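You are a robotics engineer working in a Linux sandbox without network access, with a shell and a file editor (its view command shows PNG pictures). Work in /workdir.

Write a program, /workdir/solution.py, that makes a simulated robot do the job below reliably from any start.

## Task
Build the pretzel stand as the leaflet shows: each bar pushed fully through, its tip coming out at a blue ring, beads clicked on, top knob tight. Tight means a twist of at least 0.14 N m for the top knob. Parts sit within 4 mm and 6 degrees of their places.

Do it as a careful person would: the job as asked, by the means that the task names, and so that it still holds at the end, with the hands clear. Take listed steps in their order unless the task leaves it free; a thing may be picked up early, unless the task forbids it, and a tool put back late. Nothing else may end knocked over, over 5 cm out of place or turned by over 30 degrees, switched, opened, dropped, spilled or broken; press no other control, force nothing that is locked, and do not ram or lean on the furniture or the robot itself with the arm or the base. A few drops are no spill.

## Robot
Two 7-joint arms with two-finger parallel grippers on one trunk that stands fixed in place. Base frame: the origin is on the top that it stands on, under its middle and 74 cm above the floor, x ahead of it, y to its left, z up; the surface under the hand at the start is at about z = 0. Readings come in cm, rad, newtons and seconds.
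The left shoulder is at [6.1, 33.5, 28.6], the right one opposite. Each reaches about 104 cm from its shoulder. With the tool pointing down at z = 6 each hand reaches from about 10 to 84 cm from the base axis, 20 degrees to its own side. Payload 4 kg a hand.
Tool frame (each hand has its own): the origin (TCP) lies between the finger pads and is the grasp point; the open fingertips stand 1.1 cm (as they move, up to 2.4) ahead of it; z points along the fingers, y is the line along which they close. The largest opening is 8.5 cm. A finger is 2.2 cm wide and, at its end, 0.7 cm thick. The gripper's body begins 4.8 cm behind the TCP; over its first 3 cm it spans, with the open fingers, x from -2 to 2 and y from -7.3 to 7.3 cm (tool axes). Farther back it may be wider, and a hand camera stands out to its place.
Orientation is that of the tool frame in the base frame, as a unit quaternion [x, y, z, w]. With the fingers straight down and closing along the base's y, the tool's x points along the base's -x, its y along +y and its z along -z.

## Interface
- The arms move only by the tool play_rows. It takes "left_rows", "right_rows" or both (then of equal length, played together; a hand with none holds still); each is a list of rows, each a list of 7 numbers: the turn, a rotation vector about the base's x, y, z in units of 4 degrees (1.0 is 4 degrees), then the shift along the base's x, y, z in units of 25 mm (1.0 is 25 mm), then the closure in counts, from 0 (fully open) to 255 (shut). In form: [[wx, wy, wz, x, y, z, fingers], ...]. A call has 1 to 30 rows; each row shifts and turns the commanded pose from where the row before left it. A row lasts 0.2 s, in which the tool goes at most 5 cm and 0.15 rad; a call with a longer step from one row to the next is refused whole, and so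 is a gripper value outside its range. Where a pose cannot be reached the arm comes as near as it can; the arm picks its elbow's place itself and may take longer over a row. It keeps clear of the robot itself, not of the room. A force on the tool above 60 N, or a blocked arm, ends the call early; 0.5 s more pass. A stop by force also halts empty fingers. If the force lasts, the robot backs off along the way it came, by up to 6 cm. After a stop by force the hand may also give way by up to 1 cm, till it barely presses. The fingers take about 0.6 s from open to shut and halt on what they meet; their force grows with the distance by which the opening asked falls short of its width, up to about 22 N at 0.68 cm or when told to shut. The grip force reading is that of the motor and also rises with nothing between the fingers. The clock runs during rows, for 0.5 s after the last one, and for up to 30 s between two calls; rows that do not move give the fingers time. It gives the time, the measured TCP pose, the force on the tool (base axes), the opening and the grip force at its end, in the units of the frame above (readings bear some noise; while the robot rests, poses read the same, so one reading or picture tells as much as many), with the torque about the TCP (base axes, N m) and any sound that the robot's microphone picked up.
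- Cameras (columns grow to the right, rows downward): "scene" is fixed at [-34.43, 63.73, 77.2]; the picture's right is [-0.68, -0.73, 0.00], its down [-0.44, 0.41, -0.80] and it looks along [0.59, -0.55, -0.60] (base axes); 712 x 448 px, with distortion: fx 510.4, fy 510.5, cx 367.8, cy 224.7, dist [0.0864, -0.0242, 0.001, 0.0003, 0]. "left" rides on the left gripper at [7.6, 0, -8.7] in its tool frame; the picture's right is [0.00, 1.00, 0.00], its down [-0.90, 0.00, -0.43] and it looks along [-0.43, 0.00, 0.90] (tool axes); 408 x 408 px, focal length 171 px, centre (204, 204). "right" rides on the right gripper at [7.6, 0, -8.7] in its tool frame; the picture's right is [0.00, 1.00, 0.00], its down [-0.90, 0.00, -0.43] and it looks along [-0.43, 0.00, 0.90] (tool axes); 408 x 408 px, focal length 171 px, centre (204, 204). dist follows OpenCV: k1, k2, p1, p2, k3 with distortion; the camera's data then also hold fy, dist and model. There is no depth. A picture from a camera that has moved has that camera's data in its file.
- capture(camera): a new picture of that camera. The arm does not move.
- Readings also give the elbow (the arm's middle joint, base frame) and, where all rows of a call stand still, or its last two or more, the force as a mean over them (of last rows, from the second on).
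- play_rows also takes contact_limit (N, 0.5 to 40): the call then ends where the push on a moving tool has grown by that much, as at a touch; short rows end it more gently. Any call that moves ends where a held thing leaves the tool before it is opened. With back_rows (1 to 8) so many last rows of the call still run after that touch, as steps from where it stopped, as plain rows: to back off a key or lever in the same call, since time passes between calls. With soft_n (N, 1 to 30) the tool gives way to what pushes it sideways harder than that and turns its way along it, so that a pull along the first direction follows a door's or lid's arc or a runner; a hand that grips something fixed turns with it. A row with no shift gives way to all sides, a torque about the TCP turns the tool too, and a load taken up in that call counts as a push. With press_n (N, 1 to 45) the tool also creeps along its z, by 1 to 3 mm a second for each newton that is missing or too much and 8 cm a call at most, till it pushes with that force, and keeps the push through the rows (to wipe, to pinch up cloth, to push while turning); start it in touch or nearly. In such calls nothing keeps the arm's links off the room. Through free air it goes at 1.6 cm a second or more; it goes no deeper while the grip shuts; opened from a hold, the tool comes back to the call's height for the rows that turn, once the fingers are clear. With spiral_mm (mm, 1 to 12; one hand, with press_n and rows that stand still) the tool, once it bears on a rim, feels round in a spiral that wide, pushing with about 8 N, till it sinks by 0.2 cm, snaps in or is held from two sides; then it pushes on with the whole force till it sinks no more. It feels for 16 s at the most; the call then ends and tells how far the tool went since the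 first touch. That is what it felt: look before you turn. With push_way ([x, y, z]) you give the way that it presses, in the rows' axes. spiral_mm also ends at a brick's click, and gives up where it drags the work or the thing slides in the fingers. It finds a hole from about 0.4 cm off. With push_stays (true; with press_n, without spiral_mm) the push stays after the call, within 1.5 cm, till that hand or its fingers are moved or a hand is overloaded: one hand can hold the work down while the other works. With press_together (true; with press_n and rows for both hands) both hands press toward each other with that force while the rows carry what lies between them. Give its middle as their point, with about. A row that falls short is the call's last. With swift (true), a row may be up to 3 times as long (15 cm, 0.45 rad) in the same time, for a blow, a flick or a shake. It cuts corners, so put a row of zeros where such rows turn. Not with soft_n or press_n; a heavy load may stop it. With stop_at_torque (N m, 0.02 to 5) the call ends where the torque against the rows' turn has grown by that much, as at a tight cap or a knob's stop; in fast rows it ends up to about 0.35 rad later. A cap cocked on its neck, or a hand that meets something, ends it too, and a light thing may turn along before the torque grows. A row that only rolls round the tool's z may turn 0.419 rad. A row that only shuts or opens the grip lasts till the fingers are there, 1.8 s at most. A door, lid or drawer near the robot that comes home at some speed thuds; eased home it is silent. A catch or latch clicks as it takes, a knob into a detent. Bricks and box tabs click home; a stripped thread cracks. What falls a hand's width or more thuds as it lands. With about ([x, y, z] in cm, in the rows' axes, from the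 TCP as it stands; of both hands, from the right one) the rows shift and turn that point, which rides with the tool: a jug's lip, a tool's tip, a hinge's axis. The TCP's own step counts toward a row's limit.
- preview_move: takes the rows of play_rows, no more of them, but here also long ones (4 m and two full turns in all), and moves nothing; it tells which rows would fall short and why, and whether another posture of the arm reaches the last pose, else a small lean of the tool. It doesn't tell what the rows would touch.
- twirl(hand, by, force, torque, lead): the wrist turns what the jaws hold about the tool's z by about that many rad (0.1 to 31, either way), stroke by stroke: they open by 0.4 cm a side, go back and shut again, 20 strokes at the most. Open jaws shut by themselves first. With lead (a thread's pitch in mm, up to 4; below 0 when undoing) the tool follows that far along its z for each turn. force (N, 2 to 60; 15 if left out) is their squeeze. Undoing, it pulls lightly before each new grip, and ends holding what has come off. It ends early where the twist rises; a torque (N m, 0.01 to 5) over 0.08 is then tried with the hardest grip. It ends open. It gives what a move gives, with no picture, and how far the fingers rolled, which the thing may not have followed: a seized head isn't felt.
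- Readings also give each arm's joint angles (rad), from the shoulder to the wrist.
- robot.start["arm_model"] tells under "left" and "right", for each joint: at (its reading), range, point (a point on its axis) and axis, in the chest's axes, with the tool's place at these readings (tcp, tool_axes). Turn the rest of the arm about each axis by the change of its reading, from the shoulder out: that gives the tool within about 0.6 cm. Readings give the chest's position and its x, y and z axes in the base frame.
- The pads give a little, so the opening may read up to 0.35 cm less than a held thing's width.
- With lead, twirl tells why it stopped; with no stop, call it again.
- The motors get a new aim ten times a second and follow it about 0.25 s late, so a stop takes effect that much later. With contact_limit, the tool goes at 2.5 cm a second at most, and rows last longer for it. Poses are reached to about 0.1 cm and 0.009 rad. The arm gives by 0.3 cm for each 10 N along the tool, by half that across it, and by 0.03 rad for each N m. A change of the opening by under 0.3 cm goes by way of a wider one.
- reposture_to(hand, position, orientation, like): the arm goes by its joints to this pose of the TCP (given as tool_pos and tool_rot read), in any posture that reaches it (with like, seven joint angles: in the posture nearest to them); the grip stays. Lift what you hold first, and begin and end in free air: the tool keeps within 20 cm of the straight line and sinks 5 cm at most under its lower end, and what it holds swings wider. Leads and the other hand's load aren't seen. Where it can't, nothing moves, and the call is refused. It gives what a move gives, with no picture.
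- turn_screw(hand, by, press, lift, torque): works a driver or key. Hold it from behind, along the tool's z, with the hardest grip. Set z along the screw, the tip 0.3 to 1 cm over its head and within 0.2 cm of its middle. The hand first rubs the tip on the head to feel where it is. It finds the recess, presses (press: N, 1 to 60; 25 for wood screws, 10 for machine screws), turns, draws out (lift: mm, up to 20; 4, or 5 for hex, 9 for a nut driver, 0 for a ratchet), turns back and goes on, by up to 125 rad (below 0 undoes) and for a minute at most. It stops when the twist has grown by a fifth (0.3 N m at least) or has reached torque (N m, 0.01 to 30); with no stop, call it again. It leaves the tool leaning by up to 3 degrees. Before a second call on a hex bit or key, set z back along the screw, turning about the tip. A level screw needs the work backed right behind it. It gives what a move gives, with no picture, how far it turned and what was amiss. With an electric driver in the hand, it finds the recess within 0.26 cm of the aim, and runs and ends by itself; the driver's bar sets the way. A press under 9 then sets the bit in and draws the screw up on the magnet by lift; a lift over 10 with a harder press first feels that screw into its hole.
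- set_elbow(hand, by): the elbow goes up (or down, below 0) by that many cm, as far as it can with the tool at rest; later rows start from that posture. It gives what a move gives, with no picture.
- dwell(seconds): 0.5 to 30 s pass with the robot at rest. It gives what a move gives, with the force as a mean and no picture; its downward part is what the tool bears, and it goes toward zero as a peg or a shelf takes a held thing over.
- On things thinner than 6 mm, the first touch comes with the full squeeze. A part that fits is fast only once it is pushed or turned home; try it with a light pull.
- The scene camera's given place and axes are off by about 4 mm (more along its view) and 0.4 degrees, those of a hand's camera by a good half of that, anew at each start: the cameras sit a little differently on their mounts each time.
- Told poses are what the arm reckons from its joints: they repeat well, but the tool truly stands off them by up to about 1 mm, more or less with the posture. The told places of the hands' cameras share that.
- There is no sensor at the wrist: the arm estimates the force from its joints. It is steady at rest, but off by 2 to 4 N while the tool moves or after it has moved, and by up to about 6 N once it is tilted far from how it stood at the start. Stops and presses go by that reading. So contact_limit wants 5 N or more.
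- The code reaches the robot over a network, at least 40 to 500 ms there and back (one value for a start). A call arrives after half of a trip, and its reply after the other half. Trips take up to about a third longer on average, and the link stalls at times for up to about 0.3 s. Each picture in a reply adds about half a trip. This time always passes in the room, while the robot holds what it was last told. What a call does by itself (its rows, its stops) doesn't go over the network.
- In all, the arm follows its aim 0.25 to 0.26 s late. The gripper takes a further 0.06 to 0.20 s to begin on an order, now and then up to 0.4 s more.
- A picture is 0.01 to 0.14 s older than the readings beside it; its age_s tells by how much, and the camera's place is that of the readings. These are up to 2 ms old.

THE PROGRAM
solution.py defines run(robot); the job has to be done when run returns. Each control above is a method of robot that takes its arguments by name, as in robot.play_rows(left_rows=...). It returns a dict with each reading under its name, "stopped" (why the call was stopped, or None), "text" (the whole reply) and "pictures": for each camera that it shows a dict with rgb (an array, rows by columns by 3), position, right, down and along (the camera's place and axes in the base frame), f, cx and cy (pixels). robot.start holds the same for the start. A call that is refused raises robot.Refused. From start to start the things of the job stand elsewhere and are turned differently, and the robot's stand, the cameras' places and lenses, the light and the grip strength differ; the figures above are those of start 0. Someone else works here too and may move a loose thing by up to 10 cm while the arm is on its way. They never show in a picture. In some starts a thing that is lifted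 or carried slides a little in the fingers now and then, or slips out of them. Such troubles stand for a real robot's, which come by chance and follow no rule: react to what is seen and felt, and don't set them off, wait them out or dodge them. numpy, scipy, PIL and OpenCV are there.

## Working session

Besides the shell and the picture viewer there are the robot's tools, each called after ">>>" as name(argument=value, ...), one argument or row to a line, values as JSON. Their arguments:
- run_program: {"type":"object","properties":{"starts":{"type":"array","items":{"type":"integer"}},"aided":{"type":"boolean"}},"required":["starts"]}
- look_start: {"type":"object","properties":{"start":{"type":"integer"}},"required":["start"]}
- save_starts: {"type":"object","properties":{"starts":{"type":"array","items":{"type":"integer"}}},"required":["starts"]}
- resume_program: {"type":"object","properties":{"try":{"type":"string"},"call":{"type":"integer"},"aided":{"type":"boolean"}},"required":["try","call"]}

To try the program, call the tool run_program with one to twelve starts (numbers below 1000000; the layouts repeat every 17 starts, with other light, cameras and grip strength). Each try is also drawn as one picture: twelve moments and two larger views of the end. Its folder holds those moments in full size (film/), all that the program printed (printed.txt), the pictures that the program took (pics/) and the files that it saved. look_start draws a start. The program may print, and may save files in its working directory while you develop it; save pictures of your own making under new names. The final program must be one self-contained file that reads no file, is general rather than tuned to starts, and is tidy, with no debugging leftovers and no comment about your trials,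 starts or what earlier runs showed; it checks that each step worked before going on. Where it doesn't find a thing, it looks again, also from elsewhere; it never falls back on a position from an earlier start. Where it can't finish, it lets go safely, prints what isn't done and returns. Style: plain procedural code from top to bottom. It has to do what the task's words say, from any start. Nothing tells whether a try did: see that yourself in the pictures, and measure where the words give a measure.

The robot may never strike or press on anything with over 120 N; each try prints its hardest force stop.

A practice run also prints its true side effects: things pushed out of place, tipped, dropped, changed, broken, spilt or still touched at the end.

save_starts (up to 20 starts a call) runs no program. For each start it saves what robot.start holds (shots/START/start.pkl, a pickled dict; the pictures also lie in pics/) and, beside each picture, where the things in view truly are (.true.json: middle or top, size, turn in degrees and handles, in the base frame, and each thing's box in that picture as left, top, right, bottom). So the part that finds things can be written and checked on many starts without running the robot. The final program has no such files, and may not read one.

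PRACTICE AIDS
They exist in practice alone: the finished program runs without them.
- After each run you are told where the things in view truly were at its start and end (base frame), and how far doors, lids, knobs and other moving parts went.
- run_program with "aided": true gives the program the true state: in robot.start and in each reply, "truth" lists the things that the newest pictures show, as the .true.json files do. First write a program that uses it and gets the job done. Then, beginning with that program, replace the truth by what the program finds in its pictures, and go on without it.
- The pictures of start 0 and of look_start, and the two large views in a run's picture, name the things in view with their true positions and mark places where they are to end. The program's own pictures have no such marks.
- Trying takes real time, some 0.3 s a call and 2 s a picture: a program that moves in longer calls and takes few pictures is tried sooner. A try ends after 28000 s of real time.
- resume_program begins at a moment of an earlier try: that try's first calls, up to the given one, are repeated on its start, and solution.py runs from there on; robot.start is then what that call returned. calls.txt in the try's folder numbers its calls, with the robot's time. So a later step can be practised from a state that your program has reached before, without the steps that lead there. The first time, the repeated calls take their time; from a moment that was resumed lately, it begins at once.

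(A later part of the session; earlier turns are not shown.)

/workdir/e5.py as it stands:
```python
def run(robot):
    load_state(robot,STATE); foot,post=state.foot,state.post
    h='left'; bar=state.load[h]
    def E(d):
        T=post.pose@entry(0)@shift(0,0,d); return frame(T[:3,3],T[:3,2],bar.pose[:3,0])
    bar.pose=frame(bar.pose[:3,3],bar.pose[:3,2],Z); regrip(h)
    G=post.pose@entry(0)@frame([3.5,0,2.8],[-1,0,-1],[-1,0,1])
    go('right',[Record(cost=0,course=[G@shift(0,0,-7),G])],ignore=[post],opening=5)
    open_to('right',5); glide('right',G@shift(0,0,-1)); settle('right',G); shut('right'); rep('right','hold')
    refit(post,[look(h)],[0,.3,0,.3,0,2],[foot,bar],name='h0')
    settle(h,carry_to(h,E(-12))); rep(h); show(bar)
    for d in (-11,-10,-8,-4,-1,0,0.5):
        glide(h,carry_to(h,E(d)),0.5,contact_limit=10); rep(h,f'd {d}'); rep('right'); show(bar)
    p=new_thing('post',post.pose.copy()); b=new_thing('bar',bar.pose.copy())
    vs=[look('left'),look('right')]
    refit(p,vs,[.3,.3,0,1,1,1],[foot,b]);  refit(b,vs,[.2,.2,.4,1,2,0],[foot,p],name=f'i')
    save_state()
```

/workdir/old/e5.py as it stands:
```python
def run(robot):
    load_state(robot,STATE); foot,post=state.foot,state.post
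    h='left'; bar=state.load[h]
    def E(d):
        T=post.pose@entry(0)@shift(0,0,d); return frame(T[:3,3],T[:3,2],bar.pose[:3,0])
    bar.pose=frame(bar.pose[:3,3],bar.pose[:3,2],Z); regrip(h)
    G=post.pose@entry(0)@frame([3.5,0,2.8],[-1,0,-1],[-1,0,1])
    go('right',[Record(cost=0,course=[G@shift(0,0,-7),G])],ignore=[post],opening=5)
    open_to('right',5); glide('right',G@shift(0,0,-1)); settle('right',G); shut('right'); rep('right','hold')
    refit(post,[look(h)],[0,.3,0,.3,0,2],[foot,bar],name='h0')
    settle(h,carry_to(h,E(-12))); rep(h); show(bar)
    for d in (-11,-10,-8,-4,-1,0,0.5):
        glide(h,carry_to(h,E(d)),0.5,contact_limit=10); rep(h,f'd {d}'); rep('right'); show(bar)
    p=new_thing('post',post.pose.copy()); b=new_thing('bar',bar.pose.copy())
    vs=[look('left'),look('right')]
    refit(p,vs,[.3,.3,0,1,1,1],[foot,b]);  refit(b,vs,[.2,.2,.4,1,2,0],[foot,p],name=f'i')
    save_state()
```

```bash
cd /workdir && sed -n 330,650p job.py; cat dbg.py; cat st.py; cat t1.py
```

```text
    hand = "right" if rank("right", options, [state.stand, state.foot], ["left"], 5.5) else "left"
    park(other(hand))
    open_to(hand, 5.5)
    option = go(hand, options, touched=[state.stand, state.foot])
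    find_foot(hand)
    settle(hand, state.stand.pose @ option.grip)
    shut_on(hand, 3.0)
    goal = shift(way + 0.03 * Z) @ state.stand.pose @ turn(Z, option.by) @ option.grip
    arrived = glide(hand, *gap(state.stand.pose @ option.grip, goal), pace=0.5, limit=18)
    pose = tool(hand) @ inverse(option.grip)
    state.foot.pose = frame([*pose[:2, 3], state.foot.pose[2, 3]], Z, pose[:3, 0])
    state.stand.pose = state.foot.pose.copy()
    open_to(hand, 5.5)
    withdraw(hand)
    if not arrived:
        raise Trouble("the stand met something as it slid")
    find_foot(hand)


def turn_stand(k):
    """Turns the stand by the top of its post till the plain mouth of hole k faces the left arm."""
    stand = state.stand
    angle = (heading(standing(state.site, k)[:3, 0]) - heading(stand.pose[:3, 0]) + 180) % 360 - 180
    if abs(angle) < 6:
        return
    base = frame(stand.pose[:3, 3], Z, stand.pose[:3, 0])
    options = [Record(cost=abs(by) / 90, by=by, course=[base @ turn(Z, a) @ grip(24.5, -90, 8),
                                                         *[base @ turn(Z, a + by * share) @ grip(24.5, -90, 0) for share in np.linspace(0, 1, 7)]])
               for by in (angle, angle - 360 * np.sign(angle)) for a in range(0, 360, 90)]
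    park("left")
    open_to("right", 6.5)
    option = go("right", options, touched=[stand])
    move("right", option.course[1])
    shut_on("right", 3.2)
    start = tool("right")
    glide("right", [0, 0, 0], np.radians(option.by) * Z, limit=None)
    turned = turn(Z, heading(tool("right")[:3, 0]) - heading(start[:3, 0]))
    for thing in state.seated:
        thing.pose = base @ turned @ inverse(base) @ thing.pose
    stand.pose = base @ turned
    open_to("right", 6.5)
    withdraw("right", 8)


# ---------------------------------------------------------------- the bars and their beads

def side_view(k, depth):
    """A picture by the right hand from beside bar k, aimed at this depth along it."""
    hole = state.stand.pose @ entry(k)
    return watch("right", apply(hole, [0, 0, depth]), [heading(hole[:3, 2]) + side * a for a in (75, 60, 90, 45) for side in (1, -1)])


def hold_post(k):
    goal = state.stand.pose @ holding(k)
    open_to("right", 5.5)
    go("right", [Record(cost=0, course=[goal @ shift(0, 0, -6), goal])], touched=[state.stand, *state.seated])
    settle("right", goal)
    shut_on("right", 3.0)


def at_hole(k, depth, rise=0):
    """The left tool's pose that brings its bar this far short of its seat in hole k."""
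    return carried("left", state.stand.pose @ entry(k) @ shift(rise, 0, -depth))


def thread_bar(k):
    """The left hand fetches a bar and enters its tip into hole k, while the right one holds the post."""
    stand = state.stand
    fetch(make_ready("bar"))
    go("left", [Record(cost=0, course=[at_hole(k, depth) for depth in (15, 7, 0)])], touched=[stand])
    side_view(k, -3)
    for _ in range(2):
        confirm([look("left"), look("right")], {**held("left"), stand: STAND_DOUBT})
        settle("left", at_hole(k, 12.8))
    hold_post(k)
    for rise in (0, 0.15, -0.15, 0.3, -0.3):
        confirm([look("left")], {state.load["left"]: [0.02, 0.1, 0.02, 1, 0.1, 0], stand: [0.3, 0.3, 0, 0.3, 0.3, 1]})
        settle("left", at_hole(k, 12.2, rise))
        way = (stand.pose @ entry(k))[:3, 2]
        if glide("left", 3.2 * way, pace=0.3, limit=7):
            return
        glide("left", -1.5 * way, limit=None)
    raise Trouble("the bar did not go into its hole")


def short_of_seat(bar, k):
    return -(inverse(state.stand.pose @ entry(k)) @ bar.pose)[2, 3]


def set_bar(k):
    """Pushes a bar fully through hole k: a new one, or one that hangs in there already. The right hand stays on the post."""
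    if state.seated:
        bar = state.seated[0]
        confirm([side_view(k, 0)], {state.stand: STAND_DOUBT, bar: [0.3, 0.3, 0.5, 2, 2, 0]})
        hold_post(k)
        if short_of_seat(bar, k) < 0.3:
            return
        open_to("left", KINDS["bar"].opening)
        go("left", [Record(cost=0, course=[bar.pose @ BAR_GRIP @ shift(0, 0, d) for d in (-6, 0)])], touched=[state.stand, bar])
        take("left", bar, bar.pose @ BAR_GRIP)
        settle("left", at_hole(k, short_of_seat(bar, k)))
    else:
        thread_bar(k)
    bar, way = state.load["left"], (state.stand.pose @ entry(k))[:3, 2]
    for _ in range(3):
        if short_of_seat(bar, k) > 0.3:
            glide("left", (short_of_seat(bar, k) + 0.3) * way, pace=0.4, limit=9)
    open_to("left", KINDS["bar"].opening)
    withdraw("left")
    state.seated = [bar, *state.seated[1:]]
    if short_of_seat(bar, k) > 0.5:
        raise Trouble("the bar stuck in its hole")


def push_along(hand, bar, fingers, distance, limit):
    """Brings the side of the shut fingers against an end of a bar and pushes on by this distance, or till they meet limit N."""
    way = -np.sign(fingers[2, 3]) * Z
    open_to(hand, 0)
    option = go(hand, [Record(cost=abs(a) / 30, course=[bar @ turn(Z, a) @ shift(way * step) @ fingers for step in (-2, distance)])
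                       for a in (0, 25, -25, 50, -50, 70, -70)], touched=[state.stand, *state.seated])
    settle(hand, option.course[0] @ shift(-1.2, 0, 0))
    return not glide(hand, *gap(tool(hand), option.course[1]), pace=0.15, limit=limit)


def set_bead(bar, bead):
    """Presses the bead in the right hand onto the tip of a bar whose head is backed by the left hand."""

    def before_tip(*place):
        return carried("right", bar.pose @ shift(0, 0, 12.55) @ shift(place) @ option.roll)

    def depth_on_tip():
        return 12.55 - (inverse(bar.pose) @ bead.pose)[2, 3] - (tool("left")[:3, 3] - backed) @ way

    options = [Record(cost=abs(a) / 15, roll=turn(Z, a), places=[(7, side, -3.5), (7, -side, -3.5), (0, 0, 2.5), (0, 0, -1.5)])
               for a in range(-45, 46, 15) for side in (8, -8)]
    for option in options:
        option.course = [before_tip(*place) for place in option.places]
    for offset in ([0, 0], [0, 0], [0.25, 0], [-0.25, 0], [0, 0.25], [0, -0.25]):
        option = go("right", options, touched=[bar])
        views = [look("right")]
        move("right", option.course[1], None)
        views.append(look("right"))
        confirm(views, {bar: [0.3, 0.3, 0.3, 1.5, 1.5, 0]})
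        confirm(views[1:], held("right"))
        way, backed = -bar.pose[:3, 2], tool("left")[:3, 3]
        move("right", before_tip(0, 0, 2.5), None)
        settle("right", before_tip(*offset, 0.6))
        glide("right", 2.2 * way, pace=0.15, limit=6)
        if depth_on_tip() > 0.3 and not state.snapped:
            glide("right", 1.3 * way, pace=0.15, limit=14)
        if state.snapped or depth_on_tip() > 0.45:
            break
        glide("right", -3 * way, limit=None)
    else:
        raise Trouble("the bead did not go onto the bar")
    glide("right", -0.4 * way, pace=0.25, limit=None)
    open_to("right", 4)
    withdraw("right")
    bead.pose = bar.pose @ shift(0, 0, 11.5)
    state.seated.append(bead)


def secure(parts):
    """From now on these parts count as one body with the stand."""
    for thing in parts:
        seat = inverse(state.stand.pose) @ thing.pose
        state.stand.shape = state.stand.shape + [piece(part.colour, apply(seat, part.corners)) for part in thing.shape if part.facing is None]
        state.stand.balls = np.vstack([state.stand.balls, placed(seat, thing.balls)])
        state.things.remove(thing)
    state.secured += len(parts)
    state.seated, state.snapped = [], False


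def build_level(k):
    """Bar k goes through the post and its bead is clicked on."""
    turn_stand(k)
    if len(state.seated) < 2:
        state.snapped = False
        make_ready("bead")
    set_bar(k)
    bar, hole = state.seated[0], state.stand.pose @ entry(k)
    push_along("left", hole, BACKING, 0.7, 6)
    bar.pose, backing = hole, tool("left")
    open_to("right", 5.5)
    withdraw("right")
    if len(state.seated) < 2:
        fetch(make_ready("bead"))
        if np.linalg.norm(gap(tool("left"), backing)[0]) > 0.5:
            open_to("left", 0)
            go("left", [Record(cost=0, course=[shift(-2 * hole[:3, 2]) @ backing, backing])], touched=[bar])
            settle("left", backing)
        set_bead(bar, state.load["right"])
    bead = state.seated[1]
    if not state.snapped:
        push_along("right", bar.pose, PUSHING, 2, 19)
        glide("right", 2.5 * hole[:3, 2], limit=None)
    glide("left", 0.5 * hole[:3, 2], pace=0.15, limit=None)
    glide("left", -2.5 * hole[:3, 2], limit=None)
    park("left")
    bead.pose = bar.pose @ shift(0, 0, 11.5)
    confirm([side_view(k, 1.5)], {state.stand: STAND_DOUBT, bar: [0.1, 0.1, 0.4, 1.5, 1.5, 0], bead: [0.2, 0.2, 0.4, 0, 0, 0]})
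    if (inverse(bar.pose) @ bead.pose)[2, 3] > 11.5 + (0.4 if state.snapped else 0.12):
        raise Trouble("the bead has not clicked home")
    if short_of_seat(bar, k) > 0.3:
        raise Trouble("the bar is not fully through")
    secure([bar, bead])


# ---------------------------------------------------------------- the knob

def screw_on_knob():
    """Screws the knob tight while the left hand keeps the stand from turning by the head of the top bar."""
    stand = state.stand
    turn_stand(3)
    knob = state.seated[0] if state.seated else make_ready("knob")
    park("left")
    if state.seated:
        open_to("right", 5.2)
    else:
        fetch(knob)
    bar = stand.pose @ entry(3)
    open_to("left", 4.5)
    option = go("left", [Record(cost=abs(lean - 80) / 20 + abs(roll) / 90, grip=hold, course=[bar @ hold @ shift(0, 0, -5), bar @ hold])
                         for lean in (80, 90, 65) for roll in (0, 180) for hold in [steadying(lean, roll)]], touched=[stand])
    confirm([look("left")], {stand: STAND_DOUBT})
    settle("left", stand.pose @ entry(3) @ option.grip)
    shut_on("left", 2.3)
    top = frame(apply(stand.pose, [0, 0, 27.6]), Z, bar[:3, 2])
    go("right", [Record(cost=abs(np.cos(np.radians(a))), course=[top @ turn(Z, a) @ shift(0, 0, z) @ KNOB_GRIP for z in (4, 0)])
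                 for a in range(0, 360, 30)], touched=[stand, knob])
    if state.seated:
        confirm([look("right"), look("left")], {stand: STAND_DOUBT, knob: [0.3, 0.3, 0.3, 0, 0, 0]})
        settle("right", frame(knob.pose[:3, 3], Z, -tool("right")[:3, 0]) @ KNOB_GRIP)
    else:
        for _ in range(2):
            confirm([look("right"), look("left")], {stand: STAND_DOUBT, **held("right")})
            settle("right", shift(apply(stand.pose, [0, 0, 28.3]) - knob.pose[:3, 3]) @ tool("right"))
        glide("right", -1.5 * Z, pace=0.15, limit=5)
        state.load["right"], state.seated = None, [knob]
    for _ in range(6):
        reply = call("twirl", hand="right", by=12, force=20, torque=0.25, lead=1.0)
        if reply["stopped"]:
            break
    state.closure["right"] = 0
    open_to("right", 5.5)
    withdraw("right")
    knob.pose = stand.pose @ SEATS[-1][1]
    confirm([look("left"), look("right")], {stand: STAND_DOUBT, knob: [0.2, 0.2, 0.4, 0, 0, 0]})
    open_to("left", 4.5)
    withdraw("left")
    if "torque asked for" not in str(reply["stopped"]) or (inverse(stand.pose) @ knob.pose)[2, 3] > 26.8 + 0.3:
        raise Trouble("the knob is not tight on the post")
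    secure([knob])


# ---------------------------------------------------------------- the whole job

def begin(robot):
    state.robot, state.reading = robot, robot.start
    state.arms, state.chest = robot.start["arm_model"], np.array(robot.start["chest position"])
    state.closure = {hand: 0 for hand in HANDS}
    state.load = {hand: None for hand in HANDS}
    state.mount = {hand: Record(pose=np.eye(4), shape=None, known=False) for hand in HANDS}
    state.things, state.seated, state.clutter = [], [], np.zeros((0, 4))
    state.stand = state.site = None
    state.secured = state.troubles = state.variety = 0
    state.snapped = False
    state.table_tone = {}
    state.leaflet = np.array([plane(-X, 25 * X), plane(Z, 28 * Z)])
    state.random = np.random.default_rng(0)


def let_go():
    """Frees both hands: loads are laid down, holds are opened."""
    for hand in HANDS:
        if not state.load[hand]:
            if read(hand, "opening") > 0.5:
                open_to(hand, min(8.5, read(hand, "opening") + 2))
            if clearance(hand, read(hand, "joint angles")[None], obstacles(hand), read(hand, "opening")) < 1:
                withdraw(hand)
    for hand in HANDS:
        if state.load[hand]:
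            put_down(hand)


def build():
    if not state.stand:
        set_post()
    if state.secured == 1 and not state.seated:
        slide_stand()
    for k in range(4):
        if state.secured == 1 + 2 * k:
            build_level(k)
    if state.secured < len(SEATS):
        screw_on_knob()
    for hand in HANDS:
        park(hand)


def run(robot):
    begin(robot)
    for hand in HANDS:
        glide(hand, (HIGH - tool(hand)[2, 3]) * Z, limit=None)
    find_room(shares([look(hand) for hand in HANDS], 0))
    while state.troubles < 12:
        try:
            let_go()
            survey()
            build()
            print("The pretzel stand is built.")
            return
        except Trouble as trouble:
            print(f"Trouble: {trouble}.")
            state.troubles += 1
            state.variety = 0.5


# ---- debugging hooks (practice only)
import pickle, time, sys, traceback
np.set_printoptions(precision=2,suppress=True,linewidth=200)
DBG=Record(n=0,t0=time.time(),maxtrouble=99)
def log(*a): print(DBG.n,*a,file=open('log.txt','a'))
def who(k=2):
    f=sys._getframe(k); out=[]
    while f and len(out)<3:
        n=f.f_code.co_name
        if n not in('call','play','<genexpr>','<listcomp>','travel','wrapped','<module>','run'): out.append(n)
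        f=f.f_back
    return '<'.join(out)
_call=call
def call(name,**kw):
    try: r=_call(name,**kw)
    except state.robot.Refused as e:
        DBG.n+=1; log('REFUSED',name,e,{k:np.round(v,2).tolist() if isinstance(v,list) else v for k,v in kw.items() if 'rows' not in k}); raise
    DBG.n+=1
    ex={k:v for k,v in r.items() if not (k.startswith(('left','right','chest','pictures')) or k in('t','text','truth','taken')) and v}
    h=kw.get('hand') or ('left' if 'left_rows' in kw else 'right')
    if name!='capture':
        print(DBG.n,who(),h[0],r['t'],r[h+'_tool_pos'],'F',r[h+'_force'],'T',r[h+'_torque'],'op',r[h+'_opening'],'q',np.round(r[h+'_joint angles'],2).tolist(),{k:v for k,v in kw.items() if k not in('left_rows','right_rows','hand','position','orientation','like')} or '',ex or '',file=open('calls.log','a'))
    if ex: log('  !',who(),h[0],'F',r.get(h+'_force'),str(ex)[:130])
    return r
_look=look
def look(hand):
    v=_look(hand); v.n=DBG.n; v.truth=state.reading.get("truth")
    d=dict(vars(v)); d['rgb']=v.rgb.astype(np.uint8); d['cover']=v.cover.astype(np.float16); d['mount']=vars(v.mount).copy(); d['reading']={k:x for k,x in state.reading.items() if k not in('pictures','text')}
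    d['cover']=cv2.imencode('.png',np.minimum(v.cover*50,60000).astype(np.uint16))[1]
    pickle.dump(d,open(f'v{v.n:04d}.pkl','wb')); return v
class Pk(pickle.Pickler):
    def reducer_override(self,o):
        if isinstance(o,Record): return (__import__('argparse').Namespace,(),vars(o))
        return NotImplemented
def dump(o,name):
    with open(name,'wb') as f: Pk(f).dump(o)
def snapshot(): return {k:v for k,v in vars(state).items() if k not in('robot','reading','arms')}
MID={'post':11.85,'bar':0.93,'foot':-1.5,'bead':0,'knob':0}
def truth_error(t,views):
    c=apply(t.pose,[0,0,MID[t.kind]]); cand=[np.array(x['centre']) for x in (views[-1].truth or []) if x['name'].split()[-1]==t.kind and 'centre' in x]
    if cand: return np.round(min((c-x for x in cand),key=np.linalg.norm),2)
_confirm=confirm
def confirm(views,doubts):
    old={t:t.pose.copy() for t in doubts}
    dump(dict(views=[v.n for v in views],doubts=list(doubts.items()),things=state.things,stand=state.stand),f'c{DBG.n:04d}.pkl')
    try: _confirm(views,doubts)
    finally:
        o=''
        for t in doubts:
            d=inverse(old[t])@t.pose; o+=f" | {t.kind} m{t.match:.2f} {t.pose[:3,3]} d{d[:3,3]} r{np.round(np.degrees(Rotation.from_matrix(d[:3,:3]).as_rotvec()),1)}"
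            e=truth_error(t,views)
            if e is not None: o+=f" E{e}"
        log('  confirm',who().split('<')[0],[v.n for v in views],o)
def staged(name,save=False):
    f=globals()[name]
    def wrapped(*a,**k):
        if save: dump(snapshot(),f'state{DBG.n:04d}.pkl')
        log('==' if save else '-',name,*[getattr(x,'kind',x) for x in a if isinstance(x,(int,str,Record))],'t',state.reading['t'],'cpu',round(time.process_time()),'real',round(time.time()-DBG.t0))
        try: return f(*a,**k)
        except Trouble as e:
            if not hasattr(e,'told'): e.told=1; log('TROUBLE',e,[x.name+':'+str(x.lineno) for x in traceback.extract_tb(e.__traceback__) if x.name!='wrapped'][-4:])
            raise
    globals()[name]=wrapped
for _n in ('survey','set_post','slide_stand','build_level','screw_on_knob','let_go'): staged(_n,True)
for _n in ('set_bar','set_bead','turn_stand','push_along','shift_aside','examine','put_down','secure'): staged(_n)
_find_things=find_things
def find_things(views):
    r=_find_things(views); log('  found',r,' '.join(f"{t.kind}{np.round(t.pose[:3,3],1).tolist()}m{t.match:.2f}".replace(' ','')+('S' if t is state.stand or t in state.seated else '' if t.upright else '?') for t in state.things),'clutter',len(state.clutter)); return r
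_choose_site=choose_site
def choose_site():
    s=_choose_site(); log('  site',s.pose[:2,3],round(heading(s.pose[:3,0])),[t.kind for t in s.in_way]); return s
def revive(o,memo):
    import argparse
    if id(o) in memo: return memo[id(o)]
    if isinstance(o,argparse.Namespace):
        r=memo[id(o)]=Record(); vars(r).update({k:revive(v,memo) for k,v in vars(o).items()}); return r
    if isinstance(o,(list,tuple)): return type(o)(revive(x,memo) for x in o)
    if isinstance(o,dict): return {k:revive(v,memo) for k,v in o.items()}
    return o
def load_state(robot,blob):
    import base64,zlib
    begin(robot); vars(state).update(revive(pickle.loads(zlib.decompress(base64.b64decode(blob[1]))),{})); DBG.n=blob[0]
class Stop(Exception): pass
_let_go=let_go
def let_go():
    if state.troubles>DBG.maxtrouble: dump(snapshot(),f'state{DBG.n:04d}.pkl'); raise Stop()
    _let_go()
_run=run
def run(robot):
    try: _run(robot)
    except Stop: log('STOPPED')
    except Exception: log(traceback.format_exc()); dump(snapshot(),f'state{DBG.n:04d}.pkl')
    log('END t',state.reading['t'],'cpu',round(time.process_time()),'real',round(time.time()-DBG.t0),'troubles',state.troubles)
import sys,base64,zlib
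p=sys.argv[1]
open('/workdir/state_.py','w').write(f"\nSTATE=({int(p[-8:-4])},{base64.b64encode(zlib.compress(open(p,'rb').read())).decode()!r})\n")
DBG.maxtrouble=3
```

```bash
cd /workdir && ls runs | tail -8; cat tmp/lg.py | head -30; cat tmp/cl.sh; python3 tmp/lg.py 031_start11 570 900 | cut -c1-260 | head -70
```

```text
030_start11
030_start3
030_start8
031_start1
031_start10
031_start11
031_start3
031_start8
import sys,re
run=sys.argv[1]; a=int(sys.argv[2]) if len(sys.argv)>2 else 0; b=int(sys.argv[3]) if len(sys.argv)>3 else 9999; pat=sys.argv[4] if len(sys.argv)>4 else ''
for l in open(f'/workdir/runs/{run}/log.txt'):
    m=re.match(r'(\d+) ',l)
    if m and not a<=int(m[1])<=b: continue
    if pat and not re.search(pat,l): continue
    l=re.sub(r" cpu \d+ real \d+","",l); l=re.sub(r"\{'stopped': .stopped in row (\d+) \(\w+ hand\): the force on the tool changed by as much as was asked",r"STOP r\1",l); l=re.sub(r"; the com.*","",l)
    l=re.sub(r"\[\s+","[",l); l=re.sub(r"\s+\]","]",l); l=re.sub(r" +"," ",l); l=l.replace('-0. ','0 ').replace('-0.]','0]').replace('0. ','0 ') if False else l
    l=re.sub(r"(?<![\d.])-?0\.(?=[ \]])","0",l); l=re.sub(r"(?<![\d])0\.(?=\d)",".",l); l=re.sub(r" r\[0 0 0\]","",l); l=re.sub(r"\{'hand.*","",l); l=l.replace('confirm ','').replace('glide<','')
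    print(l.rstrip()[:330])
#!/bin/bash
awk -v a=$2 -v b=$3 '$1>=a && $1<=b' /workdir/runs/$1/calls.log | sed -e 's/ q \[[^]]*\]//' -e 's/ T \[[^]]*\]//' -e "s/{'contact_limit': \([0-9]*\)}/L\1/" -e "s/{'stopped': .stopped in row \([0-9]*\) ([a-z]* hand): the force on the tool changed by as much as was asked/STOP r\1/" -e 's/; the com.*//' -e 's/glide<//' -e 's/, / /g' | grep -v -E "${4:-try_to_go}" | cut -c1-190
577 build_level [577] | post m.85 [37.15 2.61 3.04] d[-.46 -.1 .08] r[-.2 1.2 .2] E[-.23 -.09 -.01] | bar m.99 [37.48 4.42 25.39] d[-.01 .07 -.21] r[-.1 -1.4 0] E[-.04 .19 -.11] | bead m.94 [37.16 -7.32 25.45] d[-.22 .04 .03] E[-.04 -.02 -.05]
577 - secure t 1101.4
577 == screw_on_knob t 1101.4
577 - turn_stand 3 t 1101.4
577 - shift_aside knob t 1101.4
582 pick [582] | knob m1.00 [17.63 -28.47 1.8] d[-.02 .07 0] E[-.07 -.07 0]
587 pick [587] | knob m.91 [17.57 -28.48 8.08] d[-.01 .03 .33] E[-.03 -.08 .28]
587 - put_down right t 1119.3
589 put_down [589] | knob m.92 [36.08 -19.96 6.9] d[.01 .01 .07] E[-.02 -.06 .4]
590 ! put_down<shift_aside r F [-1.3, -.7, 1.8] STOP r11
598 pick [598] | knob m.99 [35.87 -19.97 1.8] d[-.07 .03 0] E[-.03 -.07 0]
605 pick [605] | knob m.99 [35.83 -19.9 7.83] d[.06 -.02 .02] E[-.07 0 .03]
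613 screw_on_knob [613] | post m.96 [37.73 2.56 2.94] d[.59 -.02 -.1] r[.4 -1.2 0] E[.11 -.21 -.11]
624 screw_on_knob [623, 624] | post m.92 [37.4 2.58 2.91] d[-.33 .01 -.02] r[-.3 .6 -1.1] E[-.1 -.14 -.14] | knob m.76 [37.31 2.68 34.46] d[.01 -.01 -.03] E[-.09 -.02 -.04]
629 screw_on_knob [628, 629] | post m.89 [37.33 2.62 2.97] d[-.07 .03 .06] r[-.2 .1 .1] E[-.14 -.06 -.08] | knob m.37 [37.95 2.71 31.7] d[-.52 .02 .47] E[.45 -.09 .4]
629 TROUBLE the knob is not where it was expected ['screw_on_knob:1466', 'confirm:1593', 'confirm:932']
629 == let_go t 1194.6
631 - put_down right t 1200.5
635 put_down [635] | knob m.95 [32.53 -16.72 6.61] d[.48 0 -.42] E[-.07 -.02 .01]
638 == survey t 1214.8
665 found True foot[37.5,2.8,3.0]m.66? post[37.6,2.6,3.1]m.82S knob[33.1,-17.1,1.8]m.92 clutter 52
665 == screw_on_knob t 1258.7
665 - turn_stand 3 t 1258.7
671 pick [671] | knob m.99 [33.04 -17.09 1.8] d[-.05 .02 0] E[-.16 -.09 0]
678 pick [678] | knob m.97 [33.11 -17.09 7.81] d[.05 .03 .02] E[.01 -.09 .01]
684 screw_on_knob [684] | post m.96 [37.67 2.59 2.99] d[.11 .02 -.12] r[0 -.3 -.2] E[.05 -.11 -.06]
691 screw_on_knob [690, 691] | post m.89 [37.41 2.57 3.08] d[-.25 -.04 .09] r[.1 .5 -.2] E[-.09 -.16 .03] | knob m.24 [37.81 2.76 33.79] d[.37 -.04 -.79] E[.41 -.14 -.81]
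691 TROUBLE the knob is not where it was expected ['screw_on_knob:1466', 'confirm:1593', 'confirm:932']
691 == let_go t 1320.2
693 - put_down right t 1325.8
696 TROUBLE the knob slipped out of the right hand ['try_to_go:527', '<genexpr>:527', 'travel:512', 'check_load:602']
696 STOPPED
696 END t 1333.5 troubles 4
```

```bash
cd /workdir && cat tmp/cv.py; ls start0/pics; ls runs/031_start11 | grep -v '^[vc][0-9]' | head -40
```

```text
# usage: cv.py run n [half] : shows the confirm's inputs (top) and refit (bottom)
exec(open('/workdir/tmp/off.py').read())
def loadc(run,n):
    offline(0); c=unp(f'/workdir/runs/{run}/c{n:04d}.pkl'); vs=[lv(f'/workdir/runs/{run}/v{k:04d}.pkl') for k in c['views']]
    for v in vs: v.mount=next(w.mount for w in vs if w.hand==v.hand)
    state.things,state.stand=c['things'],c['stand']; return vs,dict(c['doubts'])
if __name__=='__main__':
    vs,doubts=loadc(sys.argv[1],int(sys.argv[2])); half=float(sys.argv[3]) if len(sys.argv)>3 else 0
    th=list(doubts); c=apply(th[0].pose,[0,0,float(sys.argv[4]) if len(sys.argv)>4 else 0]); S=500 if len(vs)>1 else 600
    def show(v):
        if half: return zoom(v,c,half,S,things=th,others=state.things)
        return zoom(v,apply(v.pose,[0,0,10]),10*204/v.focal,S,things=th,others=state.things)
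    ims=[show(v) for v in vs]
    try: confirm(vs,doubts)
    except Trouble as e: print(e)
    print([(t.kind,round(t.match,2),t.pose[:3,3]) for t in th])
    grid(ims+[show(v) for v in vs],max(2,len(vs)))
000_left.json
000_left.png
000_right.json
000_right.png
000_scene.json
000_scene.png
calls.log
calls.txt
film
film.png
log.txt
pics
printed.txt
solution.py
state0004.pkl
state0052.pkl
state0103.pkl
state0116.pkl
state0222.pkl
state0324.pkl
state0424.pkl
state0447.pkl
state0479.pkl
state0577.pkl
state0629.pkl
state0638.pkl
state0665.pkl
state0691.pkl
state0696.pkl
```

```bash
cd /workdir && export OMP_NUM_THREADS=1 OPENBLAS_NUM_THREADS=1; cat tmp/off.py | head -60; python3 tmp/cv.py 031_start11 691 7 25; tmp/cl.sh 031_start11 684 696 zzz
```

```text
import pickle,glob,sys,json
exec(open('/workdir/core.py').read()); exec(open('/workdir/arm.py').read()); exec(open('/workdir/see.py').read()); exec(open('/workdir/job.py').read())
np.set_printoptions(precision=2,suppress=True,linewidth=200)
M0={'left':nudge(np.r_[-0.082,-0.161,0.15,np.radians([0.205,0.143,0.103])]),'right':nudge(np.r_[-0.052,0.164,0.298,np.radians([0.182,-0.121,-0.047])])}
import argparse,types
def revive(o,memo):
    if id(o) in memo: return memo[id(o)]
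    if isinstance(o,(argparse.Namespace,types.SimpleNamespace)):
        r=memo[id(o)]=Record(); vars(r).update({k:revive(v,memo) for k,v in vars(o).items()}); return r
    if isinstance(o,(list,tuple)): return type(o)(revive(x,memo) for x in o)
    if isinstance(o,dict): return {k:revive(v,memo) for k,v in o.items()}
    return o
def unp(p): return revive(pickle.load(open(p,'rb')),{})
def lv(p):
    v=Record(**unp(p))
    if isinstance(v.mount,dict): v.mount=Record(**v.mount); v.cover=cv2.imdecode(v.cover,-1).astype(np.float32)/50
    v.rgb=v.rgb.astype(np.float32); v.cover=v.cover.astype(np.float32); v.pose=v.base@v.mount.pose; return v
def zoom(v,centre,half,size=700,lines=(),things=(),others=()):
    p,d=project(v,[centre]); r=half*v.focal/d[0]; s=size/(2*r); o=p[0]-r
    A=np.array([[s,0,-s*o[0]],[0,s,-s*o[1]]]); im=cv2.warpAffine(np.clip(v.rgb[...,::-1],0,255).astype(np.uint8),A,(size,size),flags=cv2.INTER_CUBIC)
    for L in lines:
        for q in (project(v,L)[0]-o)*s: cv2.circle(im,tuple(np.round(q).astype(int)),1,(0,255,0),-1)
    if things:
      for e in measure(v,things,[o for o in others if o not in things],1.5,defaultdict(float)):
        for q,of,st in zip((e.pixels-o)*s,e.offset,e.strength): cv2.circle(im,tuple(np.round(q).astype(int)),1,(0,255,0) if st>8 and abs(of)<1 else (0,0,255),-1)
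    return im
def grid(ims,cols,name='/workdir/tmp/a.png'):
    ims=list(ims)
    while len(ims)%cols: ims.append(np.zeros_like(ims[0]))
    cv2.imwrite(name,np.vstack([np.hstack(ims[i:i+cols]) for i in range(0,len(ims),cols)]))
def old(p,hand=None):
    d=pickle.load(open(p,'rb'))
    return d
def shapefit(vs,make,p0,pose0,doubt,steps=None,others=()):
    from scipy.optimize import minimize
    def cost(p,ret=False):
        t=Record(shape=make(p),pose=pose0.copy(),doubt=doubt); fit(vs,[t,*others],reaches=(3,2,1.5))
        es=[e for v in vs for e in measure(v,[t,*others],2) if e.thing is t]; o=np.hstack([e.offset for e in es]); s=np.hstack([e.strength for e in es])
        c=np.mean(np.log(1+(o[s>10]/0.3)**2))
        return (t,c,np.median(abs(o[s>10]))) if ret else c
    r=minimize(cost,p0,method='Nelder-Mead',options=dict(maxfev=150,initial_simplex=np.vstack([p0,p0+0.1*np.eye(len(p0))])))
    t,c,m=cost(r.x,True); print(np.round(r.x,3),'pose',t.pose[:3,3],round(heading(t.pose[:3,0]),2),'cost',round(c,3),'from',round(cost(p0),3),'med',round(m,2),'match',round(t.match,2)); return t
def lv4(name,hand):
    p,_=pickle.load(open(f'/workdir/runs/004_start0/{name}.pkl','rb'))
    T=frame(p['position'],p['along'],np.array(p['right'])); cov=np.zeros((408,408),np.float32); cov[228:]=1
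    v=Record(rgb=p['rgb'].astype(np.float32),base=T,mount=Record(pose=M0[hand],doubt=[0]*6),centre=np.array([203.5,203.5]),focal=p['f'],covered=cov); v.pose=v.base@v.mount.pose; return v
def offline(start=0):
    st=pickle.load(open(f'/workdir/shots/{start}/start.pkl','rb'))
    begin(Record(start=st)); state.reading=dict(st); return st
def setq(hand,q,opening=None):
    q=np.array(q,float); T=kinematics(hand,q[None])[2][0]; r=state.reading
    r[hand+'_joint angles']=q; r[hand+'_tool_pos']=T[:3,3]; r[hand+'_tool_rot']=Rotation.from_matrix(T[:3,:3]).as_quat()
    if opening is not None: r[hand+'_opening']=opening
def full_stand(x,y,h,n=4):
    P=frame([x,y,3],Z,level(h)); th=[new_thing('foot',P),new_thing('post',P)]
    for k in range(n): th+=[new_thing('bar',P@entry(k)),new_thing('bead',P@entry(k)@shift(0,0,11.5))]
    return th
def fake():
    """travel without a robot"""
    def call(name,**k):
the knob is not where it was expected
[('post', np.float64(0.9), array([37.37,  2.52,  3.14])), ('knob', np.float64(0.23), array([37.75,  2.77, 33.86]))]
685 move<settle l 1312.1 [38.05 13.65 25.8] F [0.4 0.4 1.1] op 4.52 L15 
686 open_to<shut_on<screw_on_knob l 1313.7 [38.03 13.66 25.83] F [-0.6 0.9 0.2] op 2.24  
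687 try_to_go<go<screw_on_knob r 1315.3 [36.15 -24.6 11.59] F [-2.3 -0.1 0.4] op 3.48  
688 try_to_go<go<screw_on_knob r 1318.7 [39.84 7.73 42.95] F [-1.7 -3.1 -1.0] op 3.48  
689 try_to_go<go<screw_on_knob r 1320.2 [37.42 2.83 35.49] F [-0.7 -0.9 -0.3] op 3.48  
692 open_to<let_go<let_go l 1322.7 [38.03 13.66 25.82] F [-0.3 0.6 0.4] op 4.28  
693 withdraw<let_go l 1325.8 [38.35 19.15 28.38] F [0.5 -0.7 -0.1] op 4.28 L15 
694 try_to_go<go<put_down r 1328.9 [53.36 -17.93 41.56] F [0.3 -1.2 -0.4] op 3.48  
695 try_to_go<go<put_down r 1331.6 [39.48 -19.27 15.23] F [-0.2 -0.6 -0.7] op 3.48  
696 try_to_go<go<put_down r 1333.5 [32.51 -19.94 8.52] F [0.0 0.8 -0.2] op 2.32  
```

View /workdir/tmp/a.png

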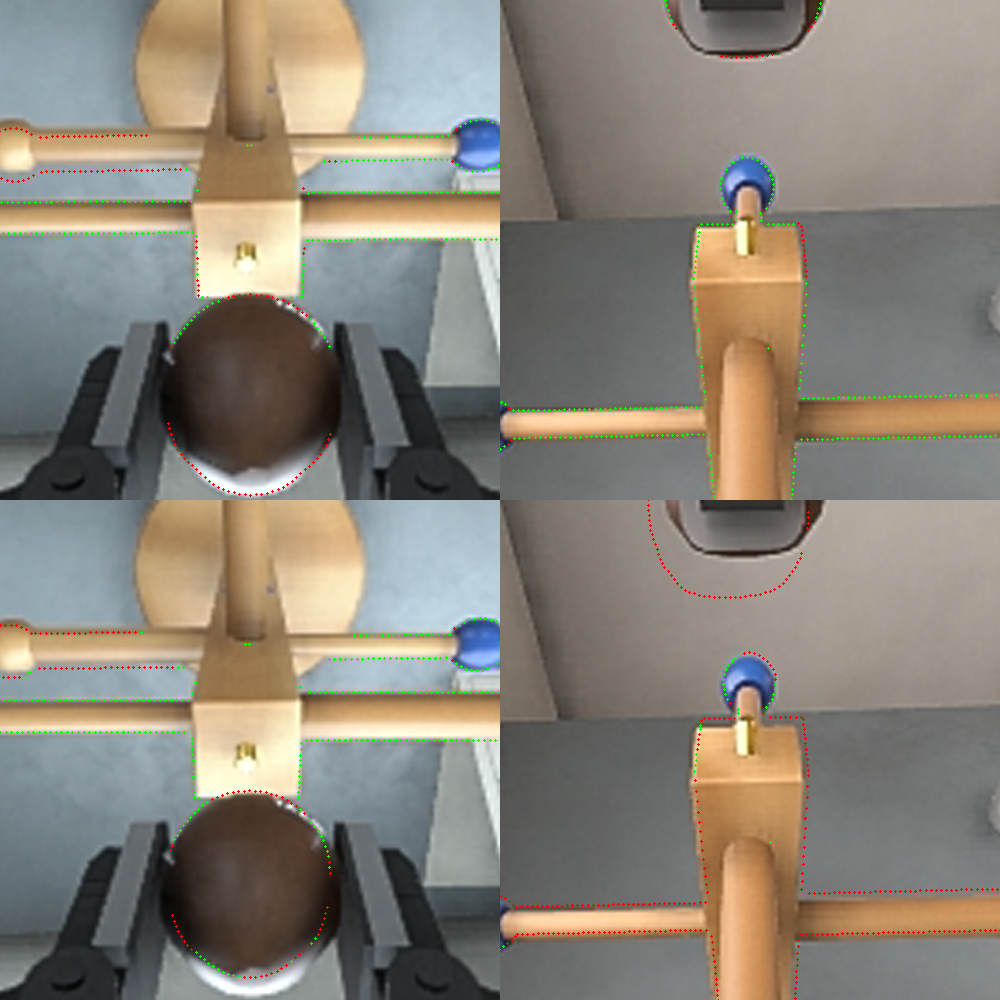

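```bash
cd /workdir && export OMP_NUM_THREADS=1 OPENBLAS_NUM_THREADS=1; cat tmp/e5.py; python3 tmp/e5.py 031_start11 031_start8 031_start10 | cut -c1-200 | head -90
```

```text
import pickle,glob,sys,numpy as np
sys.path.insert(0,'/workdir/tmp')
for run in sys.argv[1:]:
  last={}; post=None
  for f in sorted(glob.glob(f'/workdir/runs/{run}/v*.pkl')):
    try: v=pickle.load(open(f,'rb'))
    except Exception as e: print(e); break
    T=v['truth'] or []
    post=next((x for x in T if 'post' in x['name']),None)
    if not post or post['tilt']>10: continue
    for x in T:
        if 'hanging' in x['name'] and x['centre'][2]>12:
            d=np.array(x['centre'])-post['centre']; r=np.hypot(*d[:2]); k=round((x['centre'][2]-13.5)/4)
            if r<3:
                key=(round(r,1),x['tilt'],post['tilt'])
                if k not in last or abs(last[k][0]-key[0])>0.11 or last[k][1]!=key[1]: print(f"{f[-8:-4]}:k{k} r{r:.2f} t{x['tilt']} p{post['tilt']}",end=' | '); last[k]=key
  print('\n')
0191:k0 r0.60 t88 p0 | 0222:k0 r0.60 t89 p0 | 0236:k0 r0.60 t90 p0 | 0299:k1 r0.60 t88 p0 | 0324:k1 r0.60 t90 p0 | 0402:k2 r0.60 t88 p0 | 0424:k2 r0.60 t90 p0 | 0493:k1 r0.90 t88 p0 | 0548:k3 r0.50 t8

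0174:k0 r0.50 t88 p0 | 0200:k0 r0.80 t89 p0 | 0251:k0 r0.60 t90 p0 | 0324:k1 r0.60 t88 p0 | 0350:k1 r0.71 t89 p0 | 0406:k1 r0.60 t90 p0 | 0486:k2 r0.50 t88 p0 | 0541:k2 r0.50 t89 p0 | 0570:k2 r0.51 t9

0195:k0 r0.60 t88 p0 | 0229:k0 r0.50 t90 p0 | 
```

```bash
cd /workdir && export OMP_NUM_THREADS=1 OPENBLAS_NUM_THREADS=1; python3 tmp/e5.py 031_start11 031_start8 | fold -w 200; python3 tmp/lg.py 031_start11 424 500 | cut -c1-200; tmp/cl.sh 031_start11 424 493 zzz | cut -c1-130 | head -60
```

```text
0191:k0 r0.60 t88 p0 | 0222:k0 r0.60 t89 p0 | 0236:k0 r0.60 t90 p0 | 0299:k1 r0.60 t88 p0 | 0324:k1 r0.60 t90 p0 | 0402:k2 r0.60 t88 p0 | 0424:k2 r0.60 t90 p0 | 0493:k1 r0.90 t88 p0 | 0548:k3 r0.50 t8
9 p0 | 0577:k3 r0.50 t90 p0 | 0577:k1 r0.80 t89 p0 | 0623:k1 r0.80 t88 p0 | 0635:k1 r0.80 t89 p0 | 0690:k1 r0.80 t88 p0 | 

0174:k0 r0.50 t88 p0 | 0200:k0 r0.80 t89 p0 | 0251:k0 r0.60 t90 p0 | 0324:k1 r0.60 t88 p0 | 0350:k1 r0.71 t89 p0 | 0406:k1 r0.60 t90 p0 | 0486:k2 r0.50 t88 p0 | 0541:k2 r0.50 t89 p0 | 0570:k2 r0.51 t9
0 p0 | 0584:k2 r0.90 t88 p0 | 0673:k3 r0.50 t89 p0 | 0697:k3 r0.61 t90 p0 | 

424 build_level [424] | post m.77 [37.29 2.83 2.94] d[.29 -.44 -.07] r[-1.2 .2 -1.1] E[-.12 .02 -.11] | bar m.91 [37.44 4.64 21.35] d[-.05 .03 -.25] r[-.3 -.9 0] E[-.07 .31 -.14] | bead m.75 [37.36 -7
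424 TROUBLE the bar is not fully through ['build_level:1435']
424 == let_go t 786.7
424 == survey t 786.7
447 found True foot[37.5,2.8,3.0]m.69? post[37.6,3.1,3.1]m.77S bar[37.5,4.3,21.7]m.89S bead[37.3,-7.3,21.6]m.85S bar[18.9,32.2,2.1]m.96 knob[17.7,-28.5,1.8]m.87 bead[6.5,-20.8,1.0]m.81 clutter 61
447 == build_level 2 t 823.8
447 - turn_stand 2 t 823.8
447 - set_bar 2 t 823.8
452 set_bar [452] | post m.91 [37.51 2.73 2.93] d[.32 -.06 -.18] r[-.4 -.5 1.7] E[.03 -.07 -.12] | bar m.92 [37.5 4.26 21.48] d[-.19 .04 .05] r[.3 -.2 0] E[-.03 -.07 -.01]
460 - push_along left 6 t 873.7
470 ! push_along<build_level l F [.1, -.3, .2] STOP r10
479 build_level [479] | post m.71 [37.36 2.72 2.98] d[.01 -.15 .05] r[-.4 .2 -1.7] E[-.14 -.02 -.07] | bar m.92 [37.53 4.21 21.38] d[-.05 .04 .02] r[-.7 -.3 0] E[-.09 .08 -.12] | bead m.93 [37.22 -7.4
479 - secure t 914.6
479 == build_level 3 t 914.6
479 - turn_stand 3 t 914.6
489 - set_bar 3 t 939.1
493 pick [493] | bar m1.00 [18.75 32.14 1.86] d[-.21 .1 .15] r[-.1 -.1 0] E[.08 .13 -.13]
425 try_to_go<park<look_round r 790.4 [30.09 -39.47 39.98] F [0.3 -0.3 -0.1] op 8.51  
426 try_to_go<go<look_round l 794.3 [36.05 19.96 40.04] F [-0.5 0.0 1.3] op 0.0  
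428 look_round<survey<_run_code l 796.7 [36.03 20.01 40.0] F [-0.6 -1.9 0.6] op 0.0  
430 look_round<survey<_run_code l 799.2 [36.03 19.96 39.99] F [-0.2 -0.7 1.3] op 0.0  
432 look_round<survey<_run_code l 801.6 [35.99 19.98 39.98] F [0.3 -2.4 0.1] op 0.0  
434 look_round<survey<_run_code l 804.1 [36.04 20.06 40.04] F [-0.6 -0.9 0.4] op 0.0  
436 try_to_go<park<look_round l 807.6 [30.1 39.48 39.99] F [0.7 -1.7 1.1] op 0.0  
437 try_to_go<go<look_round r 811.6 [34.75 -30.89 40.23] F [-0.8 -0.1 -0.1] op 8.51  
438 try_to_go<go<look_round r 814.2 [36.0 -19.97 40.0] F [-1.4 -1.1 -0.3] op 8.51  
440 look_round<survey<_run_code r 816.7 [36.01 -19.96 40.0] F [0.3 -1.7 -1.6] op 8.51  
442 look_round<survey<_run_code r 819.1 [35.99 -19.98 39.99] F [-1.0 -0.6 -1.2] op 8.51  
444 look_round<survey<_run_code r 821.5 [36.09 -20.01 40.01] F [-1.0 -0.4 -0.1] op 8.51  
446 look_round<survey<_run_code r 823.8 [36.02 -19.97 39.95] F [-2.7 0.3 1.0] op 8.51  
448 try_to_go<go<watch r 847.1 [39.2 -15.72 33.47] F [-0.6 0.0 0.2] op 8.51  
449 try_to_go<go<watch r 850.0 [40.66 -5.8 32.63] F [-1.5 0.1 -1.5] op 8.51  
450 try_to_go<go<watch r 852.9 [36.64 5.35 36.45] F [0.2 -3.0 -0.1] op 8.51  
451 try_to_go<go<watch r 854.2 [34.44 3.65 31.77] F [1.4 -0.9 0.5] op 8.51  
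453 open_to<hold_post<set_bar r 856.1 [34.44 3.69 31.78] F [-1.1 0.6 0.9] op 5.53  
454 try_to_go<go<hold_post r 857.3 [33.46 4.22 34.47] F [0.1 -0.9 -1.1] op 5.53  
455 try_to_go<go<hold_post r 860.2 [36.42 -5.72 31.45] F [0.3 -1.6 -1.1] op 5.53  
456 try_to_go<go<hold_post r 863.1 [37.56 -11.16 31.57] F [-1.3 -0.4 -0.6] op 5.53  
457 try_to_go<go<hold_post r 866.0 [40.85 -14.74 35.5] F [-0.3 -0.6 -1.5] op 5.53  
458 try_to_go<go<hold_post r 869.3 [37.49 -2.8 29.13] F [-1.2 -1.1 -1.3] op 5.53  
459 move<settle r 872.4 [37.52 1.44 24.96] F [-0.3 -1.8 -0.6] op 5.53 L15 
460 open_to<shut_on<hold_post r 873.7 [37.51 1.44 24.96] F [-1.1 -1.4 -1.7] op 3.0  
461 try_to_go<go<push_along l 877.2 [33.68 36.25 36.79] F [-0.5 -1.1 1.0] op 0.0  
462 try_to_go<go<push_along l 880.6 [36.41 32.1 33.39] F [0.0 -1.8 0.7] op 0.0  
463 try_to_go<go<push_along l 884.0 [38.05 27.33 29.89] F [-0.6 0.1 1.4] op 0.0  
464 try_to_go<go<push_along l 887.4 [38.5 22.2 26.26] F [0.6 -1.0 1.0] op 0.0  
465 try_to_go<go<push_along l 890.9 [37.82 16.97 22.59] F [-0.1 -0.1 0.7] op 0.0  
466 move<settle l 892.0 [37.71 15.72 22.61] F [0.0 -0.2 -0.1] op 0.0 L15 
467 move<settle l 893.0 [37.8 15.84 22.72] F [0.4 -0.9 0.2] op 0.0 L15 
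468 move<settle l 893.9 [37.79 15.83 22.6] F [0.1 -1.3 0.6] op 0.0 L15 
469 move<settle l 894.8 [37.72 15.75 22.59] F [0.0 -1.0 -0.1] op 0.0 L15 
470 push_along<build_level l 897.4 [37.75 14.82 22.58] F [0.1 -0.3 0.2] op 0.0 L6 STOP r10
471 open_to<build_level<build r 898.7 [37.53 1.25 24.99] F [-0.5 -0.7 -1.2] op 5.57  
472 withdraw<build_level r 901.8 [37.39 -3.0 29.17] F [-1.6 -1.1 -1.8] op 5.57 L15 
473 build_level<build l 903.3 [37.74 14.37 22.61] F [-0.5 0.3 1.4] op 0.0  
474 build_level<build l 904.4 [37.79 16.91 22.65] F [0.4 -1.3 0.9] op 0.0  
475 try_to_go<park<build_level l 907.3 [37.43 29.78 31.76] F [0.9 -1.2 -0.6] op 0.0  
476 try_to_go<park<build_level l 910.0 [30.14 39.44 40.0] F [1.7 -1.6 0.6] op 0.0  
477 open_to<watch<side_view r 911.3 [37.37 -2.99 29.17] F [0.2 -0.3 -2.3] op 8.51  
478 try_to_go<go<watch r 914.6 [40.25 1.11 31.5] F [-0.6 0.2 0.0] op 8.51  
480 try_to_go<park<turn_stand l 917.9 [30.14 39.44 39.96] F [0.4 -1.2 0.4] op 0.0  
481 open_to<turn_stand<build_level r 919.0 [40.25 1.09 31.53] F [-1.1 0.1 -0.8] op 6.52  
482 try_to_go<go<turn_stand r 920.8 [39.07 1.56 32.67] F [-1.6 -0.9 -0.6] op 6.52  
483 try_to_go<go<turn_stand r 922.2 [37.62 1.19 33.69] F [-1.2 -0.7 -1.6] op 6.52  
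484 try_to_go<go<turn_stand r 923.5 [37.36 2.76 35.51] F [-0.9 -0.7 -2.0] op 6.52  
485 move<turn_stand r 927.5 [37.38 2.69 27.42] F [-0.6 -1.0 -0.4] op 6.52 L15 
486 open_to<shut_on<turn_stand r 929.0 [37.38 2.68 27.46] F [-0.8 0.2 -2.1] op 3.0  
487 turn_stand<build_level r 933.9 [37.4 2.66 27.46] F [-1.1 -0.1 -1.7] op 3.0  
488 open_to<turn_stand<build_level r 935.2 [37.39 2.67 27.45] F [-1.6 -0.1 -1.2] op 6.55  
489 withdraw<turn_stand r 939.1 [37.33 2.68 35.44] F [0.8 -0.4 -1.9] op 6.55 L15 
490 open_to<pick<fetch l 940.5 [30.14 39.44 39.95] F [0.4 -0.7 -0.1] op 3.0  
491 try_to_go<go<pick l 943.3 [29.42 38.17 21.65] F [0.1 0.0 0.4] op 3.0  
492 try_to_go<go<pick l 946.1 [22.5 38.39 7.46] F [2.0 0.1 0.9] op 3.0  
```

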